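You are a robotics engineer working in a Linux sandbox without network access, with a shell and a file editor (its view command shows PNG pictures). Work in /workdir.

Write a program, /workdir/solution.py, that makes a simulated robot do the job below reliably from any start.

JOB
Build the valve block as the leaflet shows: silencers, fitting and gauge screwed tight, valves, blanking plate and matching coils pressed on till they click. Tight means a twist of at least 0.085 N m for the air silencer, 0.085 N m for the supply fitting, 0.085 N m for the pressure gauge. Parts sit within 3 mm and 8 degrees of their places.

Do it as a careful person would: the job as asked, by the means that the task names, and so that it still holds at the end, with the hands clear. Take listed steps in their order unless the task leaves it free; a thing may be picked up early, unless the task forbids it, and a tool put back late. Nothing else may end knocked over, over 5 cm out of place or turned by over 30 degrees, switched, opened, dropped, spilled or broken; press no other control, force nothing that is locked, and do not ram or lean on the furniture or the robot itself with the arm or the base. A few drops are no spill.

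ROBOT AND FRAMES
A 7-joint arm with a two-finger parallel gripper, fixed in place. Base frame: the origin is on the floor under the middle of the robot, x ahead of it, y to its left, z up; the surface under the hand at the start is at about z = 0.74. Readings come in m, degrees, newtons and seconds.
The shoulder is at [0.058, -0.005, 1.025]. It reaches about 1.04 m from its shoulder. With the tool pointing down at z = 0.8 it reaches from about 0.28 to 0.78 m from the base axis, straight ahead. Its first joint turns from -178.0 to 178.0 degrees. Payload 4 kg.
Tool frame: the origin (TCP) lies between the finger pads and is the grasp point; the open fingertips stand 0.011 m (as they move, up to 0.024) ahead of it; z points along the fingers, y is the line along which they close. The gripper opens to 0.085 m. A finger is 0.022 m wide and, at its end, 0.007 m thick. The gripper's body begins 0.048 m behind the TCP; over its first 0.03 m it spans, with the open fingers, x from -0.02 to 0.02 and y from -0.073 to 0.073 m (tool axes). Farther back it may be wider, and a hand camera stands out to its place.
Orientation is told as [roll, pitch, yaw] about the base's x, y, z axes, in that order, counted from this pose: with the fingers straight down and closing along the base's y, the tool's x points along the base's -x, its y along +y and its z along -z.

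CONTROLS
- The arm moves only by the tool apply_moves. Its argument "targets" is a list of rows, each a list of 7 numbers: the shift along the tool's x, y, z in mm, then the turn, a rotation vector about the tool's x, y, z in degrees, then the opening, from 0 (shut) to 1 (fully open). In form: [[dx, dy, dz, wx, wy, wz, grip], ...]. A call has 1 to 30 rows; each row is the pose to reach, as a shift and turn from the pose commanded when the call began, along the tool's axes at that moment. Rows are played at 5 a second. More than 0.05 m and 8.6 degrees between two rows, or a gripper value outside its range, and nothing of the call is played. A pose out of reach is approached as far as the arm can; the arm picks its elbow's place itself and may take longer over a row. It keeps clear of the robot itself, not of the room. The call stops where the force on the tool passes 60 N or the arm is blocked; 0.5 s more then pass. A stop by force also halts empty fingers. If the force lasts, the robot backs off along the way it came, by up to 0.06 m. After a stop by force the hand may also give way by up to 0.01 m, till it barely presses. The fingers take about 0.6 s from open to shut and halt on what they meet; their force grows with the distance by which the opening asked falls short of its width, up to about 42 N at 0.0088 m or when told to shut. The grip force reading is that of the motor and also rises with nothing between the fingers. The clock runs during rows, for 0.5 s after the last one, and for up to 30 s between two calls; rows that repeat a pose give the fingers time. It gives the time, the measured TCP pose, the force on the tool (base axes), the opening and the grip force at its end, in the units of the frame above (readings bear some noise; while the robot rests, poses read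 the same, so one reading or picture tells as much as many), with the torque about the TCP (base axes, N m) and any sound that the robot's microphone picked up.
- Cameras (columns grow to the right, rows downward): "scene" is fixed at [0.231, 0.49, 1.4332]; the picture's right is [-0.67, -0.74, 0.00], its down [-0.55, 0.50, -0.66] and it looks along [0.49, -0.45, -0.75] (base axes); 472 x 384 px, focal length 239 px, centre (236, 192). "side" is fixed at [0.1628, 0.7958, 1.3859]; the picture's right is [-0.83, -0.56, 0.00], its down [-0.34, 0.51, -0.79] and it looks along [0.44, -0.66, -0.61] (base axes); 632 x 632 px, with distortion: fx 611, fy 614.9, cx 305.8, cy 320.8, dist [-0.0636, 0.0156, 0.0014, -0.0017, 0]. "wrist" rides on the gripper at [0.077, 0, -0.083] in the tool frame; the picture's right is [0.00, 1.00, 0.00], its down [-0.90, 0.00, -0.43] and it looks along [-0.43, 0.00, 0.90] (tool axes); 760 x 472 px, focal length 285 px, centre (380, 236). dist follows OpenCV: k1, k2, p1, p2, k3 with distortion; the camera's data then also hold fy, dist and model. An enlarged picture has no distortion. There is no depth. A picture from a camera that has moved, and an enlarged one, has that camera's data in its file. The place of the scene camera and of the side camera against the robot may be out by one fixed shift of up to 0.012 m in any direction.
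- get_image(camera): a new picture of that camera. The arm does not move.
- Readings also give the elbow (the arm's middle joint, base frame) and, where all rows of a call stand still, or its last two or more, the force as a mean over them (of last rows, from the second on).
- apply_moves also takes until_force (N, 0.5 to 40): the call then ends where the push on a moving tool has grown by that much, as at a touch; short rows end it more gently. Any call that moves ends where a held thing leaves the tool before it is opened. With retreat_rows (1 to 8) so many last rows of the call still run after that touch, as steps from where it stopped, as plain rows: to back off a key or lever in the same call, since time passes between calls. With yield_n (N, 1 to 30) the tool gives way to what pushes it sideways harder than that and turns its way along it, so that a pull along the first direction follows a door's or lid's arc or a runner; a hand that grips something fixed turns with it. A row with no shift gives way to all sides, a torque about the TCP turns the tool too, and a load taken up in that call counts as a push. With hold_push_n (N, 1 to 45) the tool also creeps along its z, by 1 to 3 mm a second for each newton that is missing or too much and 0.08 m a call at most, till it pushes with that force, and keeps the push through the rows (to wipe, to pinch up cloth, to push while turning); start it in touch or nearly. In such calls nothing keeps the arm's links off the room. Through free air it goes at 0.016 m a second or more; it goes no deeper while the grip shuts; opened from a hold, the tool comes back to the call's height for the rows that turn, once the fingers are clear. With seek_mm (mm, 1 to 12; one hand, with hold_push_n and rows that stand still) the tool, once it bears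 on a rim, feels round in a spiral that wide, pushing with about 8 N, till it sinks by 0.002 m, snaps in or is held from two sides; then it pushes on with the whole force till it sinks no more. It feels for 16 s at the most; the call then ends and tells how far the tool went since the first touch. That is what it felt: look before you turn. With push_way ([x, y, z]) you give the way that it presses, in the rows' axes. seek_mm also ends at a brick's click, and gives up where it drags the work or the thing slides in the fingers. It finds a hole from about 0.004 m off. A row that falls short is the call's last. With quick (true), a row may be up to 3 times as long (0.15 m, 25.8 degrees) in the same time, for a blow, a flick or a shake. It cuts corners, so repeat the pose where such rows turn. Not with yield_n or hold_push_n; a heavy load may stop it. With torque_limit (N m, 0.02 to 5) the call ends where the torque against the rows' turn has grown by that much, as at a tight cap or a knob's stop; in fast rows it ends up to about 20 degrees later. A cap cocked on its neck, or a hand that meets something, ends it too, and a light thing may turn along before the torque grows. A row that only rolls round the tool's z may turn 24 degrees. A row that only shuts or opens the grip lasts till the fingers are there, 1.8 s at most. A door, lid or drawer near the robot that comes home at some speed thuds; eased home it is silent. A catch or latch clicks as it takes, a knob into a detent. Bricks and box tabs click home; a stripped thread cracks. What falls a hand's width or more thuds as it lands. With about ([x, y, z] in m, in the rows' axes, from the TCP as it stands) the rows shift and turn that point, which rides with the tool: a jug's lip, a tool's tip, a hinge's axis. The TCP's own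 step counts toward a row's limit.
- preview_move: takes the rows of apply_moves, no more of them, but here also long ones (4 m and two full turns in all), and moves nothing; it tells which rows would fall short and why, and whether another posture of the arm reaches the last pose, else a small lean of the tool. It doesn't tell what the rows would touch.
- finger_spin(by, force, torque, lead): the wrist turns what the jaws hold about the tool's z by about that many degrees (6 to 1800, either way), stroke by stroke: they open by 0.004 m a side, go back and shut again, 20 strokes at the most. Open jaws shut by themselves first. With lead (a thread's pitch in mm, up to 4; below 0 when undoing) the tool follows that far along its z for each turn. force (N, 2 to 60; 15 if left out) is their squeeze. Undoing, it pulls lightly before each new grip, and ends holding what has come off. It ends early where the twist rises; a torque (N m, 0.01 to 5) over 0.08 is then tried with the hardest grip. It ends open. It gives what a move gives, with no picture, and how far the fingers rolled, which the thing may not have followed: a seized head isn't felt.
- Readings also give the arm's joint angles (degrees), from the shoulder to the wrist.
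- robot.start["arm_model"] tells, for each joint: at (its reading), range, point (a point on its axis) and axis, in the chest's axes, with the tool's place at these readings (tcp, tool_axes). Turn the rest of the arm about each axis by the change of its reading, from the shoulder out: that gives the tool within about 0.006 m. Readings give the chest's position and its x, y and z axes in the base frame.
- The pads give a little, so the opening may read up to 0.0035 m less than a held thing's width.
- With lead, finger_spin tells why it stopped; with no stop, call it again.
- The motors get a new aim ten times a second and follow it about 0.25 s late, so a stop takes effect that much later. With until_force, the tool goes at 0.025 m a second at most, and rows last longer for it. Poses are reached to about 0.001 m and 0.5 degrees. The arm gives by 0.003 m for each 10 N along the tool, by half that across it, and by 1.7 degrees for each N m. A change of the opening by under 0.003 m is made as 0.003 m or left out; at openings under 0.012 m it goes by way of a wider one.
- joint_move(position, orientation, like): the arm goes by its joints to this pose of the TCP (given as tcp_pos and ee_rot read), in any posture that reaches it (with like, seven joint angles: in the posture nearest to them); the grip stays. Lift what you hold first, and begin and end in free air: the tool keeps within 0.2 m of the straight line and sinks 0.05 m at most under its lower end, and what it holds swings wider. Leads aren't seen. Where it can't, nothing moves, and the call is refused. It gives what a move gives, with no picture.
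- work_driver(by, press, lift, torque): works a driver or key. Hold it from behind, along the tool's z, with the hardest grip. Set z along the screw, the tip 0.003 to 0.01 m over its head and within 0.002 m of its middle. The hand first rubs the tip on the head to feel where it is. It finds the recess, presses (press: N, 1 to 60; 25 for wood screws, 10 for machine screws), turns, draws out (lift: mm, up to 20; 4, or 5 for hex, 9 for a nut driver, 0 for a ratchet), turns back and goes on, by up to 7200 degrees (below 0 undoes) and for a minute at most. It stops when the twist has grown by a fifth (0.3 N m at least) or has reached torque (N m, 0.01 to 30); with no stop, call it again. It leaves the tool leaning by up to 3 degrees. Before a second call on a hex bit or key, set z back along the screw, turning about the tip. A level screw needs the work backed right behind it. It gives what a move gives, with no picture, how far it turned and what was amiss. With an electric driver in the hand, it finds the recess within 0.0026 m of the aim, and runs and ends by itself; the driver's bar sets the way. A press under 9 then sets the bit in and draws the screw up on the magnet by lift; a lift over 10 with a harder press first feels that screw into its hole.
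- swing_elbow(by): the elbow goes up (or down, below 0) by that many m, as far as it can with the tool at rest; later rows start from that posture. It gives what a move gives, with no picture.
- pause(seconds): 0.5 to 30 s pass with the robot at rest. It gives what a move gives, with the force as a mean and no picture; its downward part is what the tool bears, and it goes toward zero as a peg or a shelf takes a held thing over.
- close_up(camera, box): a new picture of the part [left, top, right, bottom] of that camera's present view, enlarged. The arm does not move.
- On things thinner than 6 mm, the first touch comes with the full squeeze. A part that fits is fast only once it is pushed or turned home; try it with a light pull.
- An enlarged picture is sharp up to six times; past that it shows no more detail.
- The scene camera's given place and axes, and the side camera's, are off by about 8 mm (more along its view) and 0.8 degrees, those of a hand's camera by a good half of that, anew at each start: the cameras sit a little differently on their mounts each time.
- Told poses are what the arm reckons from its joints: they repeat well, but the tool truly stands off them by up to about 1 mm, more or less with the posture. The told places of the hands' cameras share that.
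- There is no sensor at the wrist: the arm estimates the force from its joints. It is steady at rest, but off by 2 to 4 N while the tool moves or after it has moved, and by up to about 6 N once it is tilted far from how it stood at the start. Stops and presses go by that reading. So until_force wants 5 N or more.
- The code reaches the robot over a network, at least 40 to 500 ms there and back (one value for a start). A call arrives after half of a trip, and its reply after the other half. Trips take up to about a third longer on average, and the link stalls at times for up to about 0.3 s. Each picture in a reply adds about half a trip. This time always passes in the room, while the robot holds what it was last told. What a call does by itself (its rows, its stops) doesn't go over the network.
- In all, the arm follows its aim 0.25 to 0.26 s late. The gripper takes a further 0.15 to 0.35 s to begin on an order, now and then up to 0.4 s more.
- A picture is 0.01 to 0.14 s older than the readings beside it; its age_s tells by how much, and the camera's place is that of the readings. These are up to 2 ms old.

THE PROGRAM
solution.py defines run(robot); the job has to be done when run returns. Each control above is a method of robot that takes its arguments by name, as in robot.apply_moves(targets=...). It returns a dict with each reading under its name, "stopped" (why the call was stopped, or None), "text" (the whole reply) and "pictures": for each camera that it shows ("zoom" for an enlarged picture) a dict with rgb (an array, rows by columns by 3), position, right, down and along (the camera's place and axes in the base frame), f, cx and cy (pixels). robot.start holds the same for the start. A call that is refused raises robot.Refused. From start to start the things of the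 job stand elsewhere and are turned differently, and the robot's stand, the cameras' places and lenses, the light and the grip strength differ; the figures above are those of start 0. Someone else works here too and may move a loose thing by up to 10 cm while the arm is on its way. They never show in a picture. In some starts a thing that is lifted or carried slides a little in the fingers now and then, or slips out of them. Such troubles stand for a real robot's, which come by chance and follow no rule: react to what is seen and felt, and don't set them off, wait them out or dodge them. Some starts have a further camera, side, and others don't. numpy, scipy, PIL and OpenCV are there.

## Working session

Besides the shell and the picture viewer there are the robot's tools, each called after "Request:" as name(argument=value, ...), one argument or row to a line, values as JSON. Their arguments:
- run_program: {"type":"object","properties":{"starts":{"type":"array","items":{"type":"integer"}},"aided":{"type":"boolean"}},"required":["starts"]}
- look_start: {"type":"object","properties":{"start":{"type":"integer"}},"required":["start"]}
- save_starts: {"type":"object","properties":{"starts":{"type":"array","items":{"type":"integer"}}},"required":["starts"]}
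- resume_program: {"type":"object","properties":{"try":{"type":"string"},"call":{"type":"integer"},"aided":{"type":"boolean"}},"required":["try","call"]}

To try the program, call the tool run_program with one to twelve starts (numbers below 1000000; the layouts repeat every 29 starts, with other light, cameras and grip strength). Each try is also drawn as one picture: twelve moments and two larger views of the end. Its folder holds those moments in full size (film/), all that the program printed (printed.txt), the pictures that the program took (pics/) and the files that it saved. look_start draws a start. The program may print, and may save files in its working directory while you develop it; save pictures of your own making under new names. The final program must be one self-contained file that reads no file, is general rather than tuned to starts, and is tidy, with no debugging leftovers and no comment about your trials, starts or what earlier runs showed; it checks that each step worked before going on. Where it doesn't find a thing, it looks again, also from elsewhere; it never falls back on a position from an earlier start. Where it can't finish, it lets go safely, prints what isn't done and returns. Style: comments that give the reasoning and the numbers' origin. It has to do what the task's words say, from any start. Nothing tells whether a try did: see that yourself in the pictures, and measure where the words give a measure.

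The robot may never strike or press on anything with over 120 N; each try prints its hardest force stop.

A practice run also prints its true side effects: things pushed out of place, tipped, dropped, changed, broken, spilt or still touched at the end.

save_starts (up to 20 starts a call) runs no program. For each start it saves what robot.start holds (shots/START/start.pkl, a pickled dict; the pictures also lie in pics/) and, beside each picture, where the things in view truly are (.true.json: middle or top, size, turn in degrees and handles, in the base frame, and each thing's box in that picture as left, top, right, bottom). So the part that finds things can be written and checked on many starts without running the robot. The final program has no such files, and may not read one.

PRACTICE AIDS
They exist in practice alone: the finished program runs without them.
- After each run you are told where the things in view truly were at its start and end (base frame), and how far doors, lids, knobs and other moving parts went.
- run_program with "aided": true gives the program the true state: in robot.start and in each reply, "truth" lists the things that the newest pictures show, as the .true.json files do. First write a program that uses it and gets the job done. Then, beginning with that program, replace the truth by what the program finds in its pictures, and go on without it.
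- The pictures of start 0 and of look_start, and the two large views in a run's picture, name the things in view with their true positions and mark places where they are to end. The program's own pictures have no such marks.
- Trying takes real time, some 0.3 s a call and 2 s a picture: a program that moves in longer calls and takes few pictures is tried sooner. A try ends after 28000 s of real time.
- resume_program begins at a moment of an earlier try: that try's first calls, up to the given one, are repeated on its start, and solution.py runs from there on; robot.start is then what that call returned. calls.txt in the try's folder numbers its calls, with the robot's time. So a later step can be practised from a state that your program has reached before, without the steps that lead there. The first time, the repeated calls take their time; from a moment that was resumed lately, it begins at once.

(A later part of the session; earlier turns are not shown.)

```bash
cd /workdir && cat src/00* src/10_geometry.py 2>/dev/null
```

```text
import itertools
import math

import cv2
import numpy as np
from scipy.spatial import ConvexHull

MM = 0.001
DEG = math.pi / 180
X, Y, Z = np.eye(3)
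BENCH_Z = 0.74          # the work surface, from the task


class Trouble(Exception):
    """A step did not work; the caller looks again and retries."""


# ---------------------------------------------------------------- poses

def turn(axis, angle):
    """Rotation matrix about a unit axis."""
    return cv2.Rodrigues(np.asarray(axis, float) * angle)[0]


def rotvec(R):
    return cv2.Rodrigues(np.ascontiguousarray(R))[0].ravel()


def pose(R=None, p=(0, 0, 0)):
    T = np.eye(4)
    if R is not None:
        T[:3, :3] = R
    T[:3, 3] = p
    return T


def flat_pose(x, y, z, yaw):
    return pose(turn(Z, yaw), (x, y, z))


def inverse(T):
    return pose(T[:3, :3].T, -T[:3, :3].T @ T[:3, 3])


def carry(T, points):
    return np.asarray(points) @ T[:3, :3].T + T[:3, 3]


def shifted(T, by):
    return pose(T[:3, :3], T[:3, 3] + by)


def unit(v):
    return v / (np.linalg.norm(v, axis=-1, keepdims=True) + 1e-12)


def angle_between(a, b):
    return math.acos(np.clip(unit(a) @ unit(b), -1, 1))


def nearest_rotation(M):
    u, _, v = np.linalg.svd(M)
    return u @ v


def gap(A, B):
    """Distance and angle between two poses."""
    return np.linalg.norm(A[:3, 3] - B[:3, 3]), np.linalg.norm(rotvec(A[:3, :3].T @ B[:3, :3]))


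def same_roll(T, like):
    """T, turned about its own z to be as near to `like` as it can."""
    M = T[:3, :3].T @ like[:3, :3]
    return T @ flat_pose(0, 0, 0, math.atan2(M[1, 0] - M[0, 1], M[0, 0] + M[1, 1]))


def blend(A, B, s):
    R = A[:3, :3] @ turn(rotvec(A[:3, :3].T @ B[:3, :3]), s)
    return pose(R, A[:3, 3] * (1 - s) + B[:3, 3] * s)


# ---------------------------------------------------------------- shapes

class Solid:
    """A convex piece of one paint, given by its corners in mm."""

    def __init__(self, paint, corners, rounding=0.0):
        self.paint, self.rounding = paint, rounding * MM
        self.hull = ConvexHull(np.asarray(corners, float) * MM)
        self.corners = self.hull.points[self.hull.vertices]
        self.planes = self.hull.equations[np.unique(self.hull.equations.round(5), axis=0, return_index=True)[1]]

    def distance(self, points):
        """Signed distance; it errs on the short side near edges."""
        return (points @ self.planes[:, :3].T + self.planes[:, 3]).max(1)

    def edges(self, step):
        """Points along the edges: rows of place, tangent and the normals of the two faces."""
        rows, normals = [], self.hull.equations[:, :3]
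        for i, (face, others) in enumerate(zip(self.hull.simplices, self.hull.neighbors)):
            for k, j in enumerate(others):
                if j > i and normals[i] @ normals[j] < 0.9999:
                    a, b = self.hull.points[np.delete(face, k)]
                    n = max(1, round(np.linalg.norm(b - a) / step))
                    rows += [np.r_[a + (b - a) * (m + 0.5) / n, unit(b - a), normals[i], normals[j]] for m in range(n)]
        return np.array(rows)

    def skin(self, step):
        """Points spread over the surface, corners included."""
        points = []
        for a, b, c in self.hull.points[self.hull.simplices]:
            n = math.ceil(2 * max(np.linalg.norm([b - a, c - a, c - b], axis=1)) / step)
            u, v = np.array([(i, j) for i in range(n + 1) for j in range(n + 1 - i)]).T / n
            points.append(a + np.outer(u, b - a) + np.outer(v, c - a))
        points = np.vstack(points)
        return np.vstack([self.corners, points[np.unique(np.round(points / step), axis=0, return_index=True)[1]]])

    def hides(self, eye, points):
        """Which points have this solid between them and the eye."""
        at_eye = self.planes[:, :3] @ eye + self.planes[:, 3]
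        at_point = points @ self.planes[:, :3].T + self.planes[:, 3]
        cut = at_eye / (at_eye - at_point + 1e-12)
        enter = np.where(at_eye > at_point, cut, 0).max(1)
        leave = np.where(at_eye > at_point, 1, cut).min(1)
        return np.maximum(enter, 0) < np.minimum(leave, 1)


def box(paint, xs, ys, zs, rounding=0.0):
    return Solid(paint, list(itertools.product(xs, ys, zs)), rounding)


def lathe(paint, profile, y=0.0, sides=24):
    """A turned piece from (z, radius) pairs; with six sides, a hexagon with flats toward +-y."""
    angles = np.arange(sides) * 2 * math.pi / sides
    return Solid(paint, [(r * math.cos(a), y + r * math.sin(a), z) for z, r in profile for a in angles])


def hexagon(paint, flats, z0, z1):
    return lathe(paint, [(z0, flats / 3 ** 0.5), (z1, flats / 3 ** 0.5)], sides=6)


class Shape:
    """A rigid thing: convex solids, and holes (x, y, z, radius in mm) that open upward."""

    def __init__(self, solids, holes=(), step=1.2 * MM):
        self.solids = solids
        self.holes = np.array(holes, float).reshape(-1, 4) * MM
        self.corners = np.vstack([s.corners for s in solids])
        self.middle = (self.corners.min(0) + self.corners.max(0)) / 2
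        self.radius = np.linalg.norm(self.corners - self.middle, axis=1).max()
        rows = [s.edges(step) for s in solids]
        angles = np.arange(20) * math.pi / 10
        ring = np.c_[np.cos(angles), np.sin(angles), 0 * angles]
        for hole in self.holes:
            rows.append(np.hstack([hole[:3] + hole[3] * ring, np.cross(Z, ring), np.tile(Z, (len(ring), 2))]))
        self.owner = np.concatenate([np.full(len(r), i) for i, r in enumerate(rows)])
        self.edges = np.vstack(rows)
        self.is_rim = self.owner >= len(solids)
        self.rounding = np.array([s.rounding for s in solids] + [0] * len(self.holes))[self.owner, None]
        self.skin = np.vstack([s.skin(4 * step) for s in solids])

    def distance(self, points):
        return np.min([s.distance(points) for s in self.solids], axis=0)


# Sizes in mm, measured on enlarged wrist pictures.  A part's origin is the middle of its lower
# end (thread tip, peg tips) and its z is up when it is fitted.  Threads and pegs are 8 mm long.
SHANK = 8 * MM


def thread(paint):
    return lathe(paint, [(0, 4.7), (1.5, 6.0), (8, 6.0)])


def pegs():
    return [lathe("gold", [(0, 3.3), (1.5, 4.5), (8, 4.5)], y) for y in (-20, 20)]


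def valve_shape(colour):
    stem = lathe("chrome", [(38, 4.5), (64, 4.5), (65, 3.5)], 22)
    return Shape([box(colour, (-10, 10), (-38, 38), (8, 38), 1.2), stem] + pegs())


def coil_shape(colour):
    return Shape([lathe(colour, [(0, 12.5), (24, 12.5)]), lathe("plain", [(24, 9), (26, 9)])], [(0, 0, 26, 4.85)])


SHAPES = {
    "silencer": Shape([hexagon("gold", 17, 8, 20), lathe("gold", [(20, 8), (40, 7), (42, 5)]), thread("gold")]),
    "fitting": Shape([hexagon("chrome", 18, 8, 24), lathe("chrome", [(24, 8.2), (32, 8.2)]),
                      lathe("black", [(32, 7.7), (36, 7.7)]), thread("chrome")]),
    "gauge": Shape([lathe("black", [(30, 17), (33, 20), (51, 20), (52, 19)], sides=32),
                    lathe("plain", [(52, 18), (52.2, 18)]), lathe("gold", [(8, 7.5), (30, 7.5)]), thread("gold")]),
    "plate": Shape([box("black", (-10, 10), (-38, 38), (8, 24), 1.2)] + pegs()),
    # The manifold's x runs from the silencers to the blanking plate, its y to the rear.
    "manifold": Shape([box("grey", (-130, 130), (-45, 45), (0, 32))],
                      [(x, y, 32, 6.5) for x, y in ((-110, -26), (-110, 26), (-60, -26), (-60, 24))]
                      + [(x, y, 32, 4.75) for x in (-13, 27, 67, 107) for y in (-20, 20)], 4 * MM),
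    "fitting holder": Shape([box("white", (-52, 52), (-52, 52), (0, 15))],
                            [(x, y, 15, 7.15) for x in (-30, 30) for y in (-30, 30)], 4 * MM),
    "valve holder": Shape([box("white", (-92, 92), (-40, 40), (0, 15))],
                          [(x, y, 15, 5.4) for x in (-69, -23, 23, 69) for y in (-20, 20)], 4 * MM),
    "bench": Shape([box("beige", (-555, 555), (-250, 250), (-1, 0))], step=15 * MM),
    # The leaflet leans back from its foot (y = 0); the wedge takes in its stand.
    "leaflet": Shape([Solid("white", [(x, y, z) for x in (-210, 210)
                                      for y, z in ((0, 0), (186, 265), (193, 265), (193, 0))])], step=8 * MM),
}
BLOCKS = ("manifold", "fitting holder", "valve holder")
PAINT = {"blue": "blue", "red": "red", "yellow": "gold"}       # yellow and brass look alike in shade
for _colour, _paint in PAINT.items():
    SHAPES[_colour + " valve"] = valve_shape(_paint)
    SHAPES[_colour + " coil"] = coil_shape(_paint)
THREADED = ("silencer", "fitting", "gauge")


def family(name):
    """The sort of a part, without its colour or number."""
    return World.kind(name).split()[-1]


# ---------------------------------------------------------------- the hand

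OPEN = 85 * MM


def fingertip(width):
    """How far the fingertips stand ahead of the TCP.

    The fingers swing on 57.5 mm links; this gives the task's 11 mm when open and 24 mm when shut.
    """
    return (11 - 44 + math.sqrt(57.5 ** 2 - (width / MM / 2 - 5.7) ** 2)) * MM


def link(a, b, radius, half_width, side):
    """A bar of a finger's linkage between the (y, z) joints a and b."""
    return Solid("black", [(x, side * (y + radius * math.cos(t)), z + radius * math.sin(t))
                           for x in (-half_width, half_width) for y, z in (a, b) for t in np.arange(8) * math.pi / 4])


class Hand:
    """The gripper at one opening, in the tool frame (outline measured on side pictures, mm).

    For collisions it is a cloud of balls, whose radii hold the room to be kept round each piece.
    """
    cache = {}

    @classmethod
    def at(cls, width):
        key = int(round(np.clip(width, 0, OPEN) / MM))
        if key not in cls.cache:
            cls.cache[key] = cls(key)
        return cls.cache[key]

    def __init__(self, width):
        y, tip = width / 2, fingertip(width * MM) / MM
        knee = (y + 25.5, tip - 49)
        crank = (62 + 4 * math.sin(width / 85 * math.pi), -64 - 24 * width / 85)
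        self.pads, self.links = [], []
        for side in (-1, 1):
            self.pads += [box("black", (-11, 11), (side * y, side * (y + 7)), (tip - 37.5, tip)),
                          box("black", (-8, 8), (side * (y + 7), side * (y + 13.5)), (tip - 37.5, tip - 6.5))]
            self.links += [link((y + 7.5, tip - 44.5), knee, 6.5, 13.5, side), link(knee, crank, 7, 14, side),
                           link((y + 7.5, tip - 44.5), (13, -77.5), 6, 19.5, side)]
        self.links.append(box("black", (-19, 19), (-20, 20), (-100, -49)))
        camera = Solid("black", [(x, y, z) for y in (-14, 14) for x, z in ((85, -84), (98, -107), (78, -116), (65, -94))])
        bulk = [camera, box("black", (-53, -30), (-20, 20), (-122, -84)), box("white", (35, 77), (-47, 47), (-167, -138))]
        clouds = [(np.vstack([s.skin(8 * MM) for s in self.pads] + [s.edges(2.5 * MM)[:, :3] for s in self.pads]), 0),
                  (np.vstack([s.skin(8 * MM) for s in self.links]), 2 * MM),
                  (np.vstack([s.skin(14 * MM) for s in bulk]), 5 * MM),
                  (np.outer(np.arange(-115, -300, -18), Z) * MM, 47 * MM)]
        self.points = np.vstack([c for c, _ in clouds])
        self.radii = np.concatenate([np.full(len(c), r) for c, r in clouds])


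# ---------------------------------------------------------------- the world

class World:
    """What is known to stand on the bench: name -> pose, with the shape that goes by the name."""

    def __init__(self):
        self.poses = {}
        self.fitted = []        # the parts that are fast on the manifold
        self.bench = None       # pose of the middle of the bench top, x along it, y to the rear
        self.fences = []        # (solid, pose) of things beyond the bench

    @staticmethod
    def kind(name):
        return name.rstrip(" 12")

    def shape(self, name):
        return SHAPES[self.kind(name)]

    def middle(self, name):
        return carry(self.poses[name], self.shape(name).middle)

    def move_block(self, name, T):
        """Give a thing a new pose; the manifold and what is fitted to it move as one."""
        change, assembly = T @ inverse(self.poses[name]), ["manifold"] + self.fitted
        for other in assembly if name in assembly else [name]:
            self.poses[other] = change @ self.poses[other]

    def on_bench(self, points, border=0.0):
        local = carry(inverse(self.bench), points)
        return (np.abs(local[..., :2]) < SHAPES["bench"].corners.max(0)[:2] - border).all(-1)

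    def room(self, points, radii=0.0, ignore=(), enough=0.03, floor=True):
        """The smallest gap between a cloud of balls and anything known, up to `enough`."""
        radii = np.broadcast_to(radii, len(points))
        least = min(enough, (points[:, 2] - radii).min() - BENCH_Z) if floor else enough
        for name, T in self.poses.items():
            if name not in ignore:
                shape = self.shape(name)
                off = points - carry(T, shape.middle)
                near = np.einsum("ij,ij->i", off, off) < (shape.radius + radii + max(least, 0)) ** 2
                if near.any():
                    least = min(least, (shape.distance(carry(inverse(T), points[near])) - radii[near]).min())
        for solid, T in self.fences:
            least = min(least, (solid.distance(carry(inverse(T), points)) - radii).min())
        return least

    def hand_room(self, T, width, ignore=(), enough=0.03, floor=True):
        hand = Hand.at(width)
        return self.room(carry(T, hand.points), hand.radii, ignore, enough, floor)

    def hidden(self, eye, points, ignore=()):
        """Which points cannot be seen from the eye."""
        hidden = np.zeros(len(points), bool)
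        centre = points.mean(0)
        spread = np.linalg.norm(points - centre, axis=1).max()
        for name, T in self.poses.items():
            shape = self.shape(name)
            off_line = np.linalg.norm(np.cross(unit(centre - eye), carry(T, shape.middle) - eye))
            if name not in ignore and off_line < shape.radius + spread:
                back = inverse(T)
                for solid in shape.solids:
                    hidden |= solid.hides(carry(back, eye), carry(back, points))
        return hidden
```

```bash
cd /workdir && cat src/20_arm.py src/30_camera.py
```

```text
# ---------------------------------------------------------------- the arm

TOOL_DOWN = np.diag([-1.0, 1.0, -1.0])      # the tool's axes at roll = pitch = yaw = 0
MAST = np.array([-0.06, 0.165])             # the post on the robot's own stand, as the wrist pictures show it


def from_rpy(rpy):
    roll, pitch, yaw = np.radians(rpy)
    return turn(Z, yaw) @ turn(Y, pitch) @ turn(X, roll) @ TOOL_DOWN


def to_rpy(R):
    M = R @ TOOL_DOWN.T
    return [math.degrees(a) for a in (math.atan2(M[2, 1], M[2, 2]), -math.asin(np.clip(M[2, 0], -1, 1)),
                                      math.atan2(M[1, 0], M[0, 0]))]


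class Kinematics:
    """Forward and inverse kinematics from the robot's own arm model."""

    MARGIN = 7 * DEG        # kept from each joint's end, so that straight moves from a posture stay possible

    def __init__(self, start):
        model = start["arm_model"]
        chest = pose(np.array(start["chest axes"]).T, start["chest position"])
        self.q0 = np.radians(model["at"])
        self.low, self.high = (np.radians(model["range"]) + [self.MARGIN, -self.MARGIN]).T
        self.low[3] -= 5 * DEG      # the farthest holes need the elbow almost straight
        self.points = carry(chest, model["point"])
        self.axes = unit(np.array(model["axis"]) @ chest[:3, :3].T)
        self.tool = chest @ pose(nearest_rotation(np.array(model["tool_axes"]).T), model["tcp"])
        upright, joints, _ = self.forward(np.zeros(7))
        self.shoulder = np.r_[joints[0, :2], joints[1, 2]]
        self.upper, self.fore, self.hand = np.diff([joints[1, 2], joints[3, 2], joints[5, 2], upright[2, 3]])
        self.upright = upright[:3, :3]

    def forward(self, q):
        """The tool's pose, and a point and the axis of each joint."""
        R, shift, points, axes = np.eye(3), np.zeros(3), np.empty((7, 3)), np.empty((7, 3))
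        for i in range(7):
            points[i], axes[i] = R @ self.points[i] + shift, R @ self.axes[i]
            R = R @ turn(self.axes[i], q[i] - self.q0[i])
            shift = points[i] - R @ self.points[i]
        return pose(R, shift) @ self.tool, points, axes

    def follow(self, T, q):
        """The posture for T that is reached from q by small steps, or None."""
        for _ in range(25):
            now, points, axes = self.forward(q)
            error = np.r_[T[:3, 3] - now[:3, 3], 0.3 * rotvec(T[:3, :3] @ now[:3, :3].T)]
            if np.abs(error).max() < 0.2 * MM:
                return q
            J = np.vstack([np.cross(axes, now[:3, 3] - points).T, 0.3 * axes.T])
            step = J.T @ np.linalg.solve(J @ J.T + 1e-4 * np.eye(6), error)
            q = np.clip(q + step * min(1, 0.4 / np.abs(step).max()), self.low, self.high)
        return None

    def reach(self, T, q):
        """(pose, posture) for T near q; at the end of the arm's reach the tool leans a little toward the robot."""
        axis = unit(np.cross(T[:3, 3] - self.shoulder, Z))
        for lean in (0, 1.5, 3, 5, 8, 13, 20):
            leaning = pose(turn(axis, lean * DEG) @ T[:3, :3], T[:3, 3])
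            found = self.follow(leaning, q)
            if found is not None:
                return leaning, found
        raise Trouble("out of reach")

    def postures(self, T, near):
        """Rough postures for T with their costs, best first.

        The arm is treated as ball joint, hinge, ball joint (true to about 1 cm), and the elbow is
        swung round the line from shoulder to wrist.  Elbow-up postures with a bent wrist, far from
        the joints' ends and near the posture `near`, cost least.
        """
        reach = T[:3, 3] - self.hand * T[:3, 2] - self.shoulder
        d = np.linalg.norm(reach)
        cos_bend = (d * d - self.upper ** 2 - self.fore ** 2) / (2 * self.upper * self.fore)
        if not math.cos(self.high[3]) < cos_bend < math.cos(self.low[3]):
            return []
        bend, along = math.acos(cos_bend), reach / d
        rise = math.atan2(self.fore * math.sin(bend), self.upper + self.fore * cos_bend)
        up, heading, found = unit(Z - along * along[2]), math.atan2(reach[1], reach[0]), []
        for swing in np.arange(-60, 61, 15) * DEG:
            upper = along * math.cos(rise) + turn(along, swing) @ up * math.sin(rise)
            q1, q2 = math.atan2(upper[1], upper[0]), math.acos(upper[2])
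            if math.cos(q1 - heading) < 0:
                q1, q2 = q1 - math.copysign(math.pi, q1), -q2
            elbow, post = self.upper * upper[:2], MAST - self.shoulder[:2]
            if np.linalg.norm(post - elbow * np.clip(post @ elbow / (elbow @ elbow + 1e-9), 0, 1)) < 0.115:
                continue
            R = turn(Z, q1) @ turn(Y, q2)
            fore = R.T @ (reach - self.upper * upper)
            q3 = math.atan2(-fore[1], fore[0])
            W = (R @ turn(Z, -q3) @ turn(Y, bend)).T @ T[:3, :3] @ self.upright.T
            for s in (1, -1):
                q = np.array([q1, q2, q3, bend, -math.atan2(s * W[1, 2], s * W[0, 2]),
                              s * math.acos(np.clip(W[2, 2], -1, 1)), -math.atan2(s * W[2, 1], -s * W[2, 0])])
                slack = np.minimum(q - self.low, self.high - q)
                if slack.min() > 0:
                    cost = (swing ** 2 + 0.12 * np.abs(q - near).sum() + 4 * np.maximum(0, 0.3 - slack).sum()
                            + 4 * max(0, 0.4 - abs(q[5])) + 0.15 * q[4] ** 2)
                    found.append((cost, q))
        return sorted(found, key=lambda f: f[0])


class Arm:
    """Moves the robot and keeps track of the commanded pose and of what the hand holds."""

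    def __init__(self, robot, world):
        self.robot, self.world = robot, world
        self.kin = Kinematics(robot.start)
        self.opening = OPEN         # as commanded
        self.held = None            # name of the part in the fingers
        self.hold = None            # its pose in the tool frame
        self.held_width = 0.0
        self.clicks = 0             # how many have been heard so far
        self.read(robot.start)
        self.T = self.measured

    def read(self, reply):
        self.reply = reply
        self.measured = pose(from_rpy(reply["ee_rot"]), reply["tcp_pos"])
        self.q = np.radians(reply["joint angles"])
        self.width = reply["gripper_width"]
        self.force = np.array(reply["force"])

    def call(self, control, goal=None, **arguments):
        """One call of the robot.  After a stop the commanded pose is where the tool is."""
        try:
            reply = getattr(self.robot, control)(**arguments)
        except self.robot.Refused as refusal:
            log("REFUSED", control, {k: v for k, v in arguments.items() if k != "targets"}, refusal)  # DEV
            raise Trouble(f"{control} was refused: {refusal}") from None
        self.read(reply)
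        self.clicks += "snap" in reply["text"] or "click" in reply["text"]
        # The arm gives by up to 0.3 mm for each newton; any farther off, it did not get there.
        arrived = (goal is not None and not reply["stopped"] and "out of reach" not in reply["text"]
                   and gap(goal, self.measured)[0] < 4 * MM + 0.5 * MM * np.linalg.norm(self.force))
        self.T = goal if arrived else self.measured
        log_call(control, arguments, reply, goal)  # DEV
        if self.held and self.width < self.held_width - 8 * MM:
            name, self.held = self.held, None
            self.world.poses[name] = flat_pose(*self.measured[:2, 3], BENCH_Z, 0)       # where to start looking
            raise Trouble(f"the {name} slipped out of the fingers")
        return arrived

    def line(self, T=None, opening=None, speed=0.12, rest=0, **options):
        """Move straight to T; `rest` rows stand still at the end.  Tells whether it got there."""
        T = self.T if T is None else T
        self.opening = self.opening if opening is None else min(opening, OPEN)
        move = inverse(self.T) @ T
        move = np.r_[move[:3, 3] / MM, rotvec(move[:3, :3]) / DEG]
        rows = math.ceil(max(np.linalg.norm(move[:3]) * MM / (0.2 * speed), np.linalg.norm(move[3:]) / 7, 1))
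        if rows + rest > 30:
            return (self.line(blend(self.T, T, 0.5), speed=speed, **options)
                    and self.line(T, speed=speed, rest=rest, **options))
        targets = [[*(move * min(1, k / rows)).tolist(), self.opening / OPEN] for k in range(1, rows + rest + 1)]
        return self.call("apply_moves", T, targets=targets, **options)

    def grip(self, opening):
        self.line(opening=opening, rest=3)

    # -- planning

    def room(self, q, ignore=(), enough=0.03):
        """The gap between the world and the hand, the forearm and the held part in posture q."""
        T, joints, _ = self.kin.forward(q)
        hand = Hand.at(self.width)
        points = [carry(T, hand.points), np.linspace(joints[3], joints[5], 8)]
        radii = [hand.radii, np.full(8, 55 * MM)]
        if self.held:
            points.append(carry(T @ self.hold, self.world.shape(self.held).skin))
            radii.append(np.zeros(len(points[-1])))
        return self.world.room(np.vstack(points), np.concatenate(radii), ignore, enough)

    def posture(self, T, then=(), near=None):
        """(cost, joints) for T, from which the poses `then` can be reached in a straight line."""
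        for cost, rough in self.kin.postures(T, self.q if near is None else near)[:4]:
            q = later = self.kin.follow(T, rough)
            for pose_after in then:
                later = None if later is None else self.kin.follow(pose_after, later)
            if later is not None:
                joints = self.kin.forward(q)[1]
                if self.world.room(np.linspace(joints[3], joints[5], 8), 55 * MM) > 0.01:
                    return cost, q
        return None

    def route(self, goal):
        """Postures from here to `goal` with free joint-space lines between them.

        The tool is kept near a straight line and as low as the things on the bench allow, so that a
        part that slips falls a short way and onto the bench.
        """
        a, b = (self.kin.forward(q)[0][:3, 3] for q in (self.q, goal))
        steps = math.ceil(max(np.abs(goal - self.q).max() / (50 * DEG), np.linalg.norm(b - a) / 0.2, 1))
        ends = self.room(self.q), self.room(goal)
        for pull, lift in ((0, 0), (0, 0.03), (0, 0.06), (0, 0.1), (0.1, 0.05), (0.1, 0.12), (0, 0.16),
                           (0.2, 0.1), (0.2, 0.2), (0.1, 0.3), (0.3, 0.3)):
            way = [self.q]
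            count = max(steps, 2) if pull else steps
            for k in range(count + 1):
                s = k / count
                q, p = self.q * (1 - s) + goal * s, a * (1 - s) + b * s
                p = p + Z * max(0, min(a[2], b[2]) + lift - p[2])
                if 0 < k < count:
                    p = p - unit(p * [1, 1, 0]) * min(pull, max(0, np.hypot(*p[:2]) - 0.45))
                T = self.kin.forward(q)[0]
                if 0 < k < count or p[2] > T[2, 3] + 0.01:
                    tries = (self.kin.follow(pose(T[:3, :3], p - unit(p * [1, 1, 0]) * back), q) for back in (0, 0.04, 0.1))
                    way.append(next((found for found in tries if found is not None), q))
            way.append(goal)
            if self.is_free(way, a, b, ends):
                return way[1:]
        raise Trouble("no free way for the arm")

    def is_free(self, way, a, b, ends):
        """20 mm of room all the way; less only near an end that has less itself."""
        for q0, q1 in zip(way, way[1:]):
            for s in np.linspace(0, 1, 2 + int(np.abs(q1 - q0) @ [30, 30, 20, 20, 10, 10, 4]))[1:]:
                q = q0 + (q1 - q0) * s
                p = self.kin.forward(q)[0][:3, 3]
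                need = min(0.02, *(room - 2 * MM + 0.2 * np.linalg.norm(p - end) for room, end in zip(ends, (a, b))))
                if self.room(q) < need:
                    return False
        return True

    def travel(self, T, q):
        """Go to the pose T in the posture q, through free air."""
        way = self.route(q)
        for k, step in enumerate(way):
            goal = T if k == len(way) - 1 else self.kin.forward(step)[0]
            if not self.call("joint_move", goal, position=goal[:3, 3].tolist(), orientation=to_rpy(goal[:3, :3]),
                             like=np.degrees(step).tolist()):
                raise Trouble(f"stopped on the way: {self.reply['stopped']}")


# ---------------------------------------------------------------- the wrist camera

# Where the robot takes the wrist camera to sit (right, down, along and place, in the tool frame).
_TILT = 25.5 * DEG
MOUNT = pose(np.array([[0, 1, 0], [-math.cos(_TILT), 0, -math.sin(_TILT)], [-math.sin(_TILT), 0, math.cos(_TILT)]]).T,
             (0.077, 0, -0.0815))


class Camera:
    """Takes wrist pictures.  `fix` is how the camera really sits against its told place."""

    def __init__(self, arm):
        self.arm, self.world = arm, arm.world
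        self.fix = np.eye(4)
        self.bench_colour = None
        first = arm.robot.start["pictures"]["wrist"]
        self.f, self.centre = first["f"], np.array([first["cx"], first["cy"]])
        self.size = np.array(first["rgb"].shape[1::-1])

    def take(self, box=None):
        robot = self.arm.robot
        if box is None:
            picture = robot.get_image(camera="wrist")["pictures"]["wrist"]
        else:
            picture = robot.close_up(camera="wrist", box=[int(round(v)) for v in box])["pictures"]["zoom"]
        log_picture(self, picture)  # DEV
        return View(self, picture, self.arm.width)

    def take_of(self, points, border=8 * MM):
        """An enlarged picture that shows these points and a border round them."""
        local = carry(inverse(self.arm.T @ MOUNT @ self.fix), points)
        pixels = local[:, :2] / local[:, 2:] * self.f + self.centre
        low, high = pixels.min(0), pixels.max(0)
        zoom = np.clip((self.size / (high - low + 2 * border * self.f / local[:, 2].min())).min(), 1, 6)
        half = self.size / zoom / 2
        middle = np.clip((low + high) / 2, half, self.size - half)
        return self.take([*(middle - half), *(middle + half)])

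    def cover(self, points, detail=0.6 * MM, overlap=0.04):
        """Enlarged pictures, a pixel to `detail`, that together show those of the points that are in sight."""
        local = carry(inverse(self.arm.T @ MOUNT @ self.fix), points)
        pixels = local[:, :2] / np.maximum(local[:, 2:], MM) * self.f + self.centre
        keep = ((pixels > 0) & (pixels < self.size)).all(1) & ~self.world.hidden(carry(self.arm.T, MOUNT[:3, 3]), points)
        if not keep.any():
            return []
        pixels, scale = pixels[keep], self.f / np.median(local[keep, 2])
        window, margin = self.size * min(1, detail * scale), overlap * scale / 2
        low, high = pixels.min(0) - margin, pixels.max(0) + margin
        counts = np.ceil((high - low - 2 * margin) / (window - 2 * margin) - 0.1).clip(1).astype(int)
        lines = [np.linspace(a + w / 2, b - w / 2, n) if n > 1 else [(a + b) / 2] for a, b, w, n in zip(low, high, window, counts)]
        views = []
        for middle in np.clip(list(itertools.product(*lines)), window / 2, self.size - window / 2):
            inside = (np.abs(pixels - middle) < window / 2 - margin).all(1)
            if inside.sum() > 0.02 * keep.sum():
                views.append(self.take([*(middle - window / 2), *(middle + window / 2)]))
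                pixels = pixels[~inside]
        return views

    def stance(self, target, eye, heading, ray=8 * DEG):
        """The tool pose that puts the camera at `eye` and shows `target` clear of the fingers.

        They hide the picture from 33 degrees off the tool's z; `ray` is the target's angle.
        `heading` turns the hand about the line of sight (the camera's side of the hand, from above).
        """
        sight = unit(target - eye)
        side = np.array([math.cos(heading), math.sin(heading), 0])
        side = unit(side - sight * (side @ sight))
        R = np.c_[side, np.cross(sight, side), sight] @ turn(Y, ray)
        return pose(R, eye - R @ MOUNT[:3, 3])

    def look_at(self, target, distance, sight=-Z, ignore=(), unlike=(), headings=None, size=0.02):
        """Bring the camera to see `target` about along `sight`, but not along any of `unlike`."""
        choices = []
        sights = [sight] + [turn(Z, a * DEG) @ turn(Y, t * DEG) @ -Z for t in (15, 30, 45) for a in range(0, 360, 45)]
        for line in sights:
            cost = 3 * angle_between(line, sight) + 6 * sum(max(0, 0.6 - angle_between(line, u)) for u in unlike)
            choices += [(cost + 8 * extra, line, distance + extra) for extra in (0, 0.06, 0.15)]
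        spots = target + size * np.array([0 * X, X, -X, Y, -Y])
        best = None
        for cost, line, length in sorted(choices, key=lambda c: c[0]):
            if best and cost > best[0] - 0.5:
                break
            eye = target - unit(line) * length
            cost += 4 * self.world.hidden(eye, spots, ignore).mean()
            for heading in np.arange(0, 360, 30) * DEG if headings is None else headings:
                T = self.stance(target, eye, heading)
                rough = self.arm.kin.postures(T, self.arm.q)
                if rough and (best is None or cost + rough[0][0] < best[0]) and self.world.hand_room(T, self.arm.width) > 0.02:
                    found = self.arm.posture(T)
                    if found:
                        best = (cost + found[0], T, found[1], line)
        if best is None:
            raise Trouble("no place to look from")
        self.arm.travel(best[1], best[2])
        return best[3]


class View:
    """One wrist picture with its camera."""

    def __init__(self, camera, picture, width):
        self.camera, self.width = camera, width
        self.held, self.hold = camera.arm.held, camera.arm.hold
        self.rgb, self.f = picture["rgb"], picture["f"]
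        self.centre = np.array([picture["cx"], picture["cy"]]) - 0.5        # pixel middles lie at halves
        axes = np.array([picture["right"], picture["down"], picture["along"]]).T
        self.told = pose(nearest_rotation(axes), picture["position"])
        self.tool = self.told @ inverse(MOUNT)      # steadier than the tool's own reading
        self.cache = {}

    @property
    def T(self):
        return self.told @ self.camera.fix

    @property
    def eye(self):
        return self.T[:3, 3]

    def project(self, points):
        T = self.T
        local = (points - T[:3, 3]) @ T[:3, :3]
        return local[..., :2] / np.maximum(local[..., 2:], MM) * self.f + self.centre

    def on_plane(self, pixels, z):
        """Where the pixels' rays meet a level plane."""
        rays = np.c_[(np.reshape(pixels, (-1, 2)) - self.centre) / self.f, np.ones(np.size(pixels) // 2)] @ self.T[:3, :3].T
        return self.eye + rays * (z - self.eye[2]) / np.minimum(rays[:, 2:], -1e-3)

    def shows(self, pixels, border=0):
        return ((pixels >= border) & (pixels <= np.array(self.rgb.shape[1::-1]) - 1 - border)).all(-1)

    def sample(self, image, pixels):
        pixels = pixels.astype(np.float32)
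        return cv2.remap(image, pixels[..., 0], pixels[..., 1], cv2.INTER_LINEAR)

    def outline(self, points):
        """The convex outline of points in the picture, for OpenCV's drawing (1/16 pixel)."""
        return cv2.convexHull(np.clip(self.project(points) * 16, -1e6, 1e6).astype(np.int32))

    def tones(self):
        """The picture, smoothed and with dark tones spread out so that black things keep edges."""
        if "tones" not in self.cache:
            self.cache["tones"] = cv2.GaussianBlur(np.sqrt(self.rgb.astype(np.float32) / 255), (0, 0), 0.9)
        return self.cache["tones"]

    def sharp(self):
        """How much of each pixel's surroundings lies on a sharp edge; grain and shadows stay under 0.02 a pixel."""
        if "sharp" not in self.cache:
            slope = np.hypot(cv2.Sobel(self.tones(), -1, 1, 0), cv2.Sobel(self.tones(), -1, 0, 1)).max(2) / 8
            self.cache["sharp"] = cv2.blur(np.clip(slope / 0.015 - 1, 0, 1), (3, 3))
        return self.cache["sharp"]

    def paints(self):
        """For each paint, how much each pixel looks like it (0 to 1).

        Colours are taken against the bench's, which takes out the camera's cast.  Each limit lies
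        midway between what the paint and the nearest other surface show.
        """
        if "paints" not in self.cache:
            rgb = cv2.GaussianBlur(self.rgb.astype(np.float32), (0, 0), 0.7) / self.camera.bench_colour.astype(np.float32)
            r, g, b = np.moveaxis(rgb, 2, 0)
            top = np.maximum(np.maximum(r, g), b) + 8

            def above(value, limit, width):
                return np.clip((value - limit) / width + 0.5, 0, 1)

            beige = 1 - above(np.maximum(np.abs(r - g), np.abs(b - g)) / top, 0.08, 0.05)
            lit = g[(beige > 0.5) & (g > 40)]
            level = float(np.median(lit)) if lit.size > 2000 else 110.0
            paints = {"blue": above((b - r) / top, 0.47, 0.2), "red": above((r - g - np.abs(g - b)) / top, 0.2, 0.12),
                      "gold": above((g - b) / top, 0.22, 0.14)}
            plain = paints["plain"] = 1 - np.max(list(paints.values()), axis=0)
            paints["black"] = plain * (1 - above(top / level, 0.42, 0.16))
            paints["bench"] = beige * (1 - paints["black"])
            paints["chrome"] = plain * (1 - beige) * (1 - paints["black"])
            self.cache["paints"] = paints
        return self.cache["paints"]

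    def clear(self):
        """1 where the picture is not hidden by the hand."""
        mask = np.ones(self.rgb.shape[:2], np.float32)
        hand = Hand.at(self.width)
        for solid in hand.pads + hand.links:
            for shift in (-3 * MM * X, 3 * MM * X, 3 * MM * Z):
                cv2.fillConvexPoly(mask, self.outline(carry(self.tool, solid.corners + shift)), 0, shift=4)
        return mask

    def hidden(self, points, ignore=()):
        """Which points are outside the picture, or behind the hand or a known thing."""
        hidden = ~self.shows(self.project(points), 2) | self.camera.world.hidden(self.eye, points, ignore)
        hand, back = Hand.at(self.width), inverse(self.tool)
        eye, local = carry(back, self.eye), carry(back, points)
        if self.held and self.held not in ignore:
            for solid in self.camera.world.shape(self.held).solids:
                hidden |= solid.hides(carry(inverse(self.hold), eye), carry(inverse(self.hold), local))
        if (local[:, 0] - eye[0] < -0.45 * (local[:, 2] - eye[2])).any():       # no finger lies within 24 degrees of z
            for solid in hand.pads + hand.links:
                hidden |= solid.hides(eye, local)
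        return hidden
```

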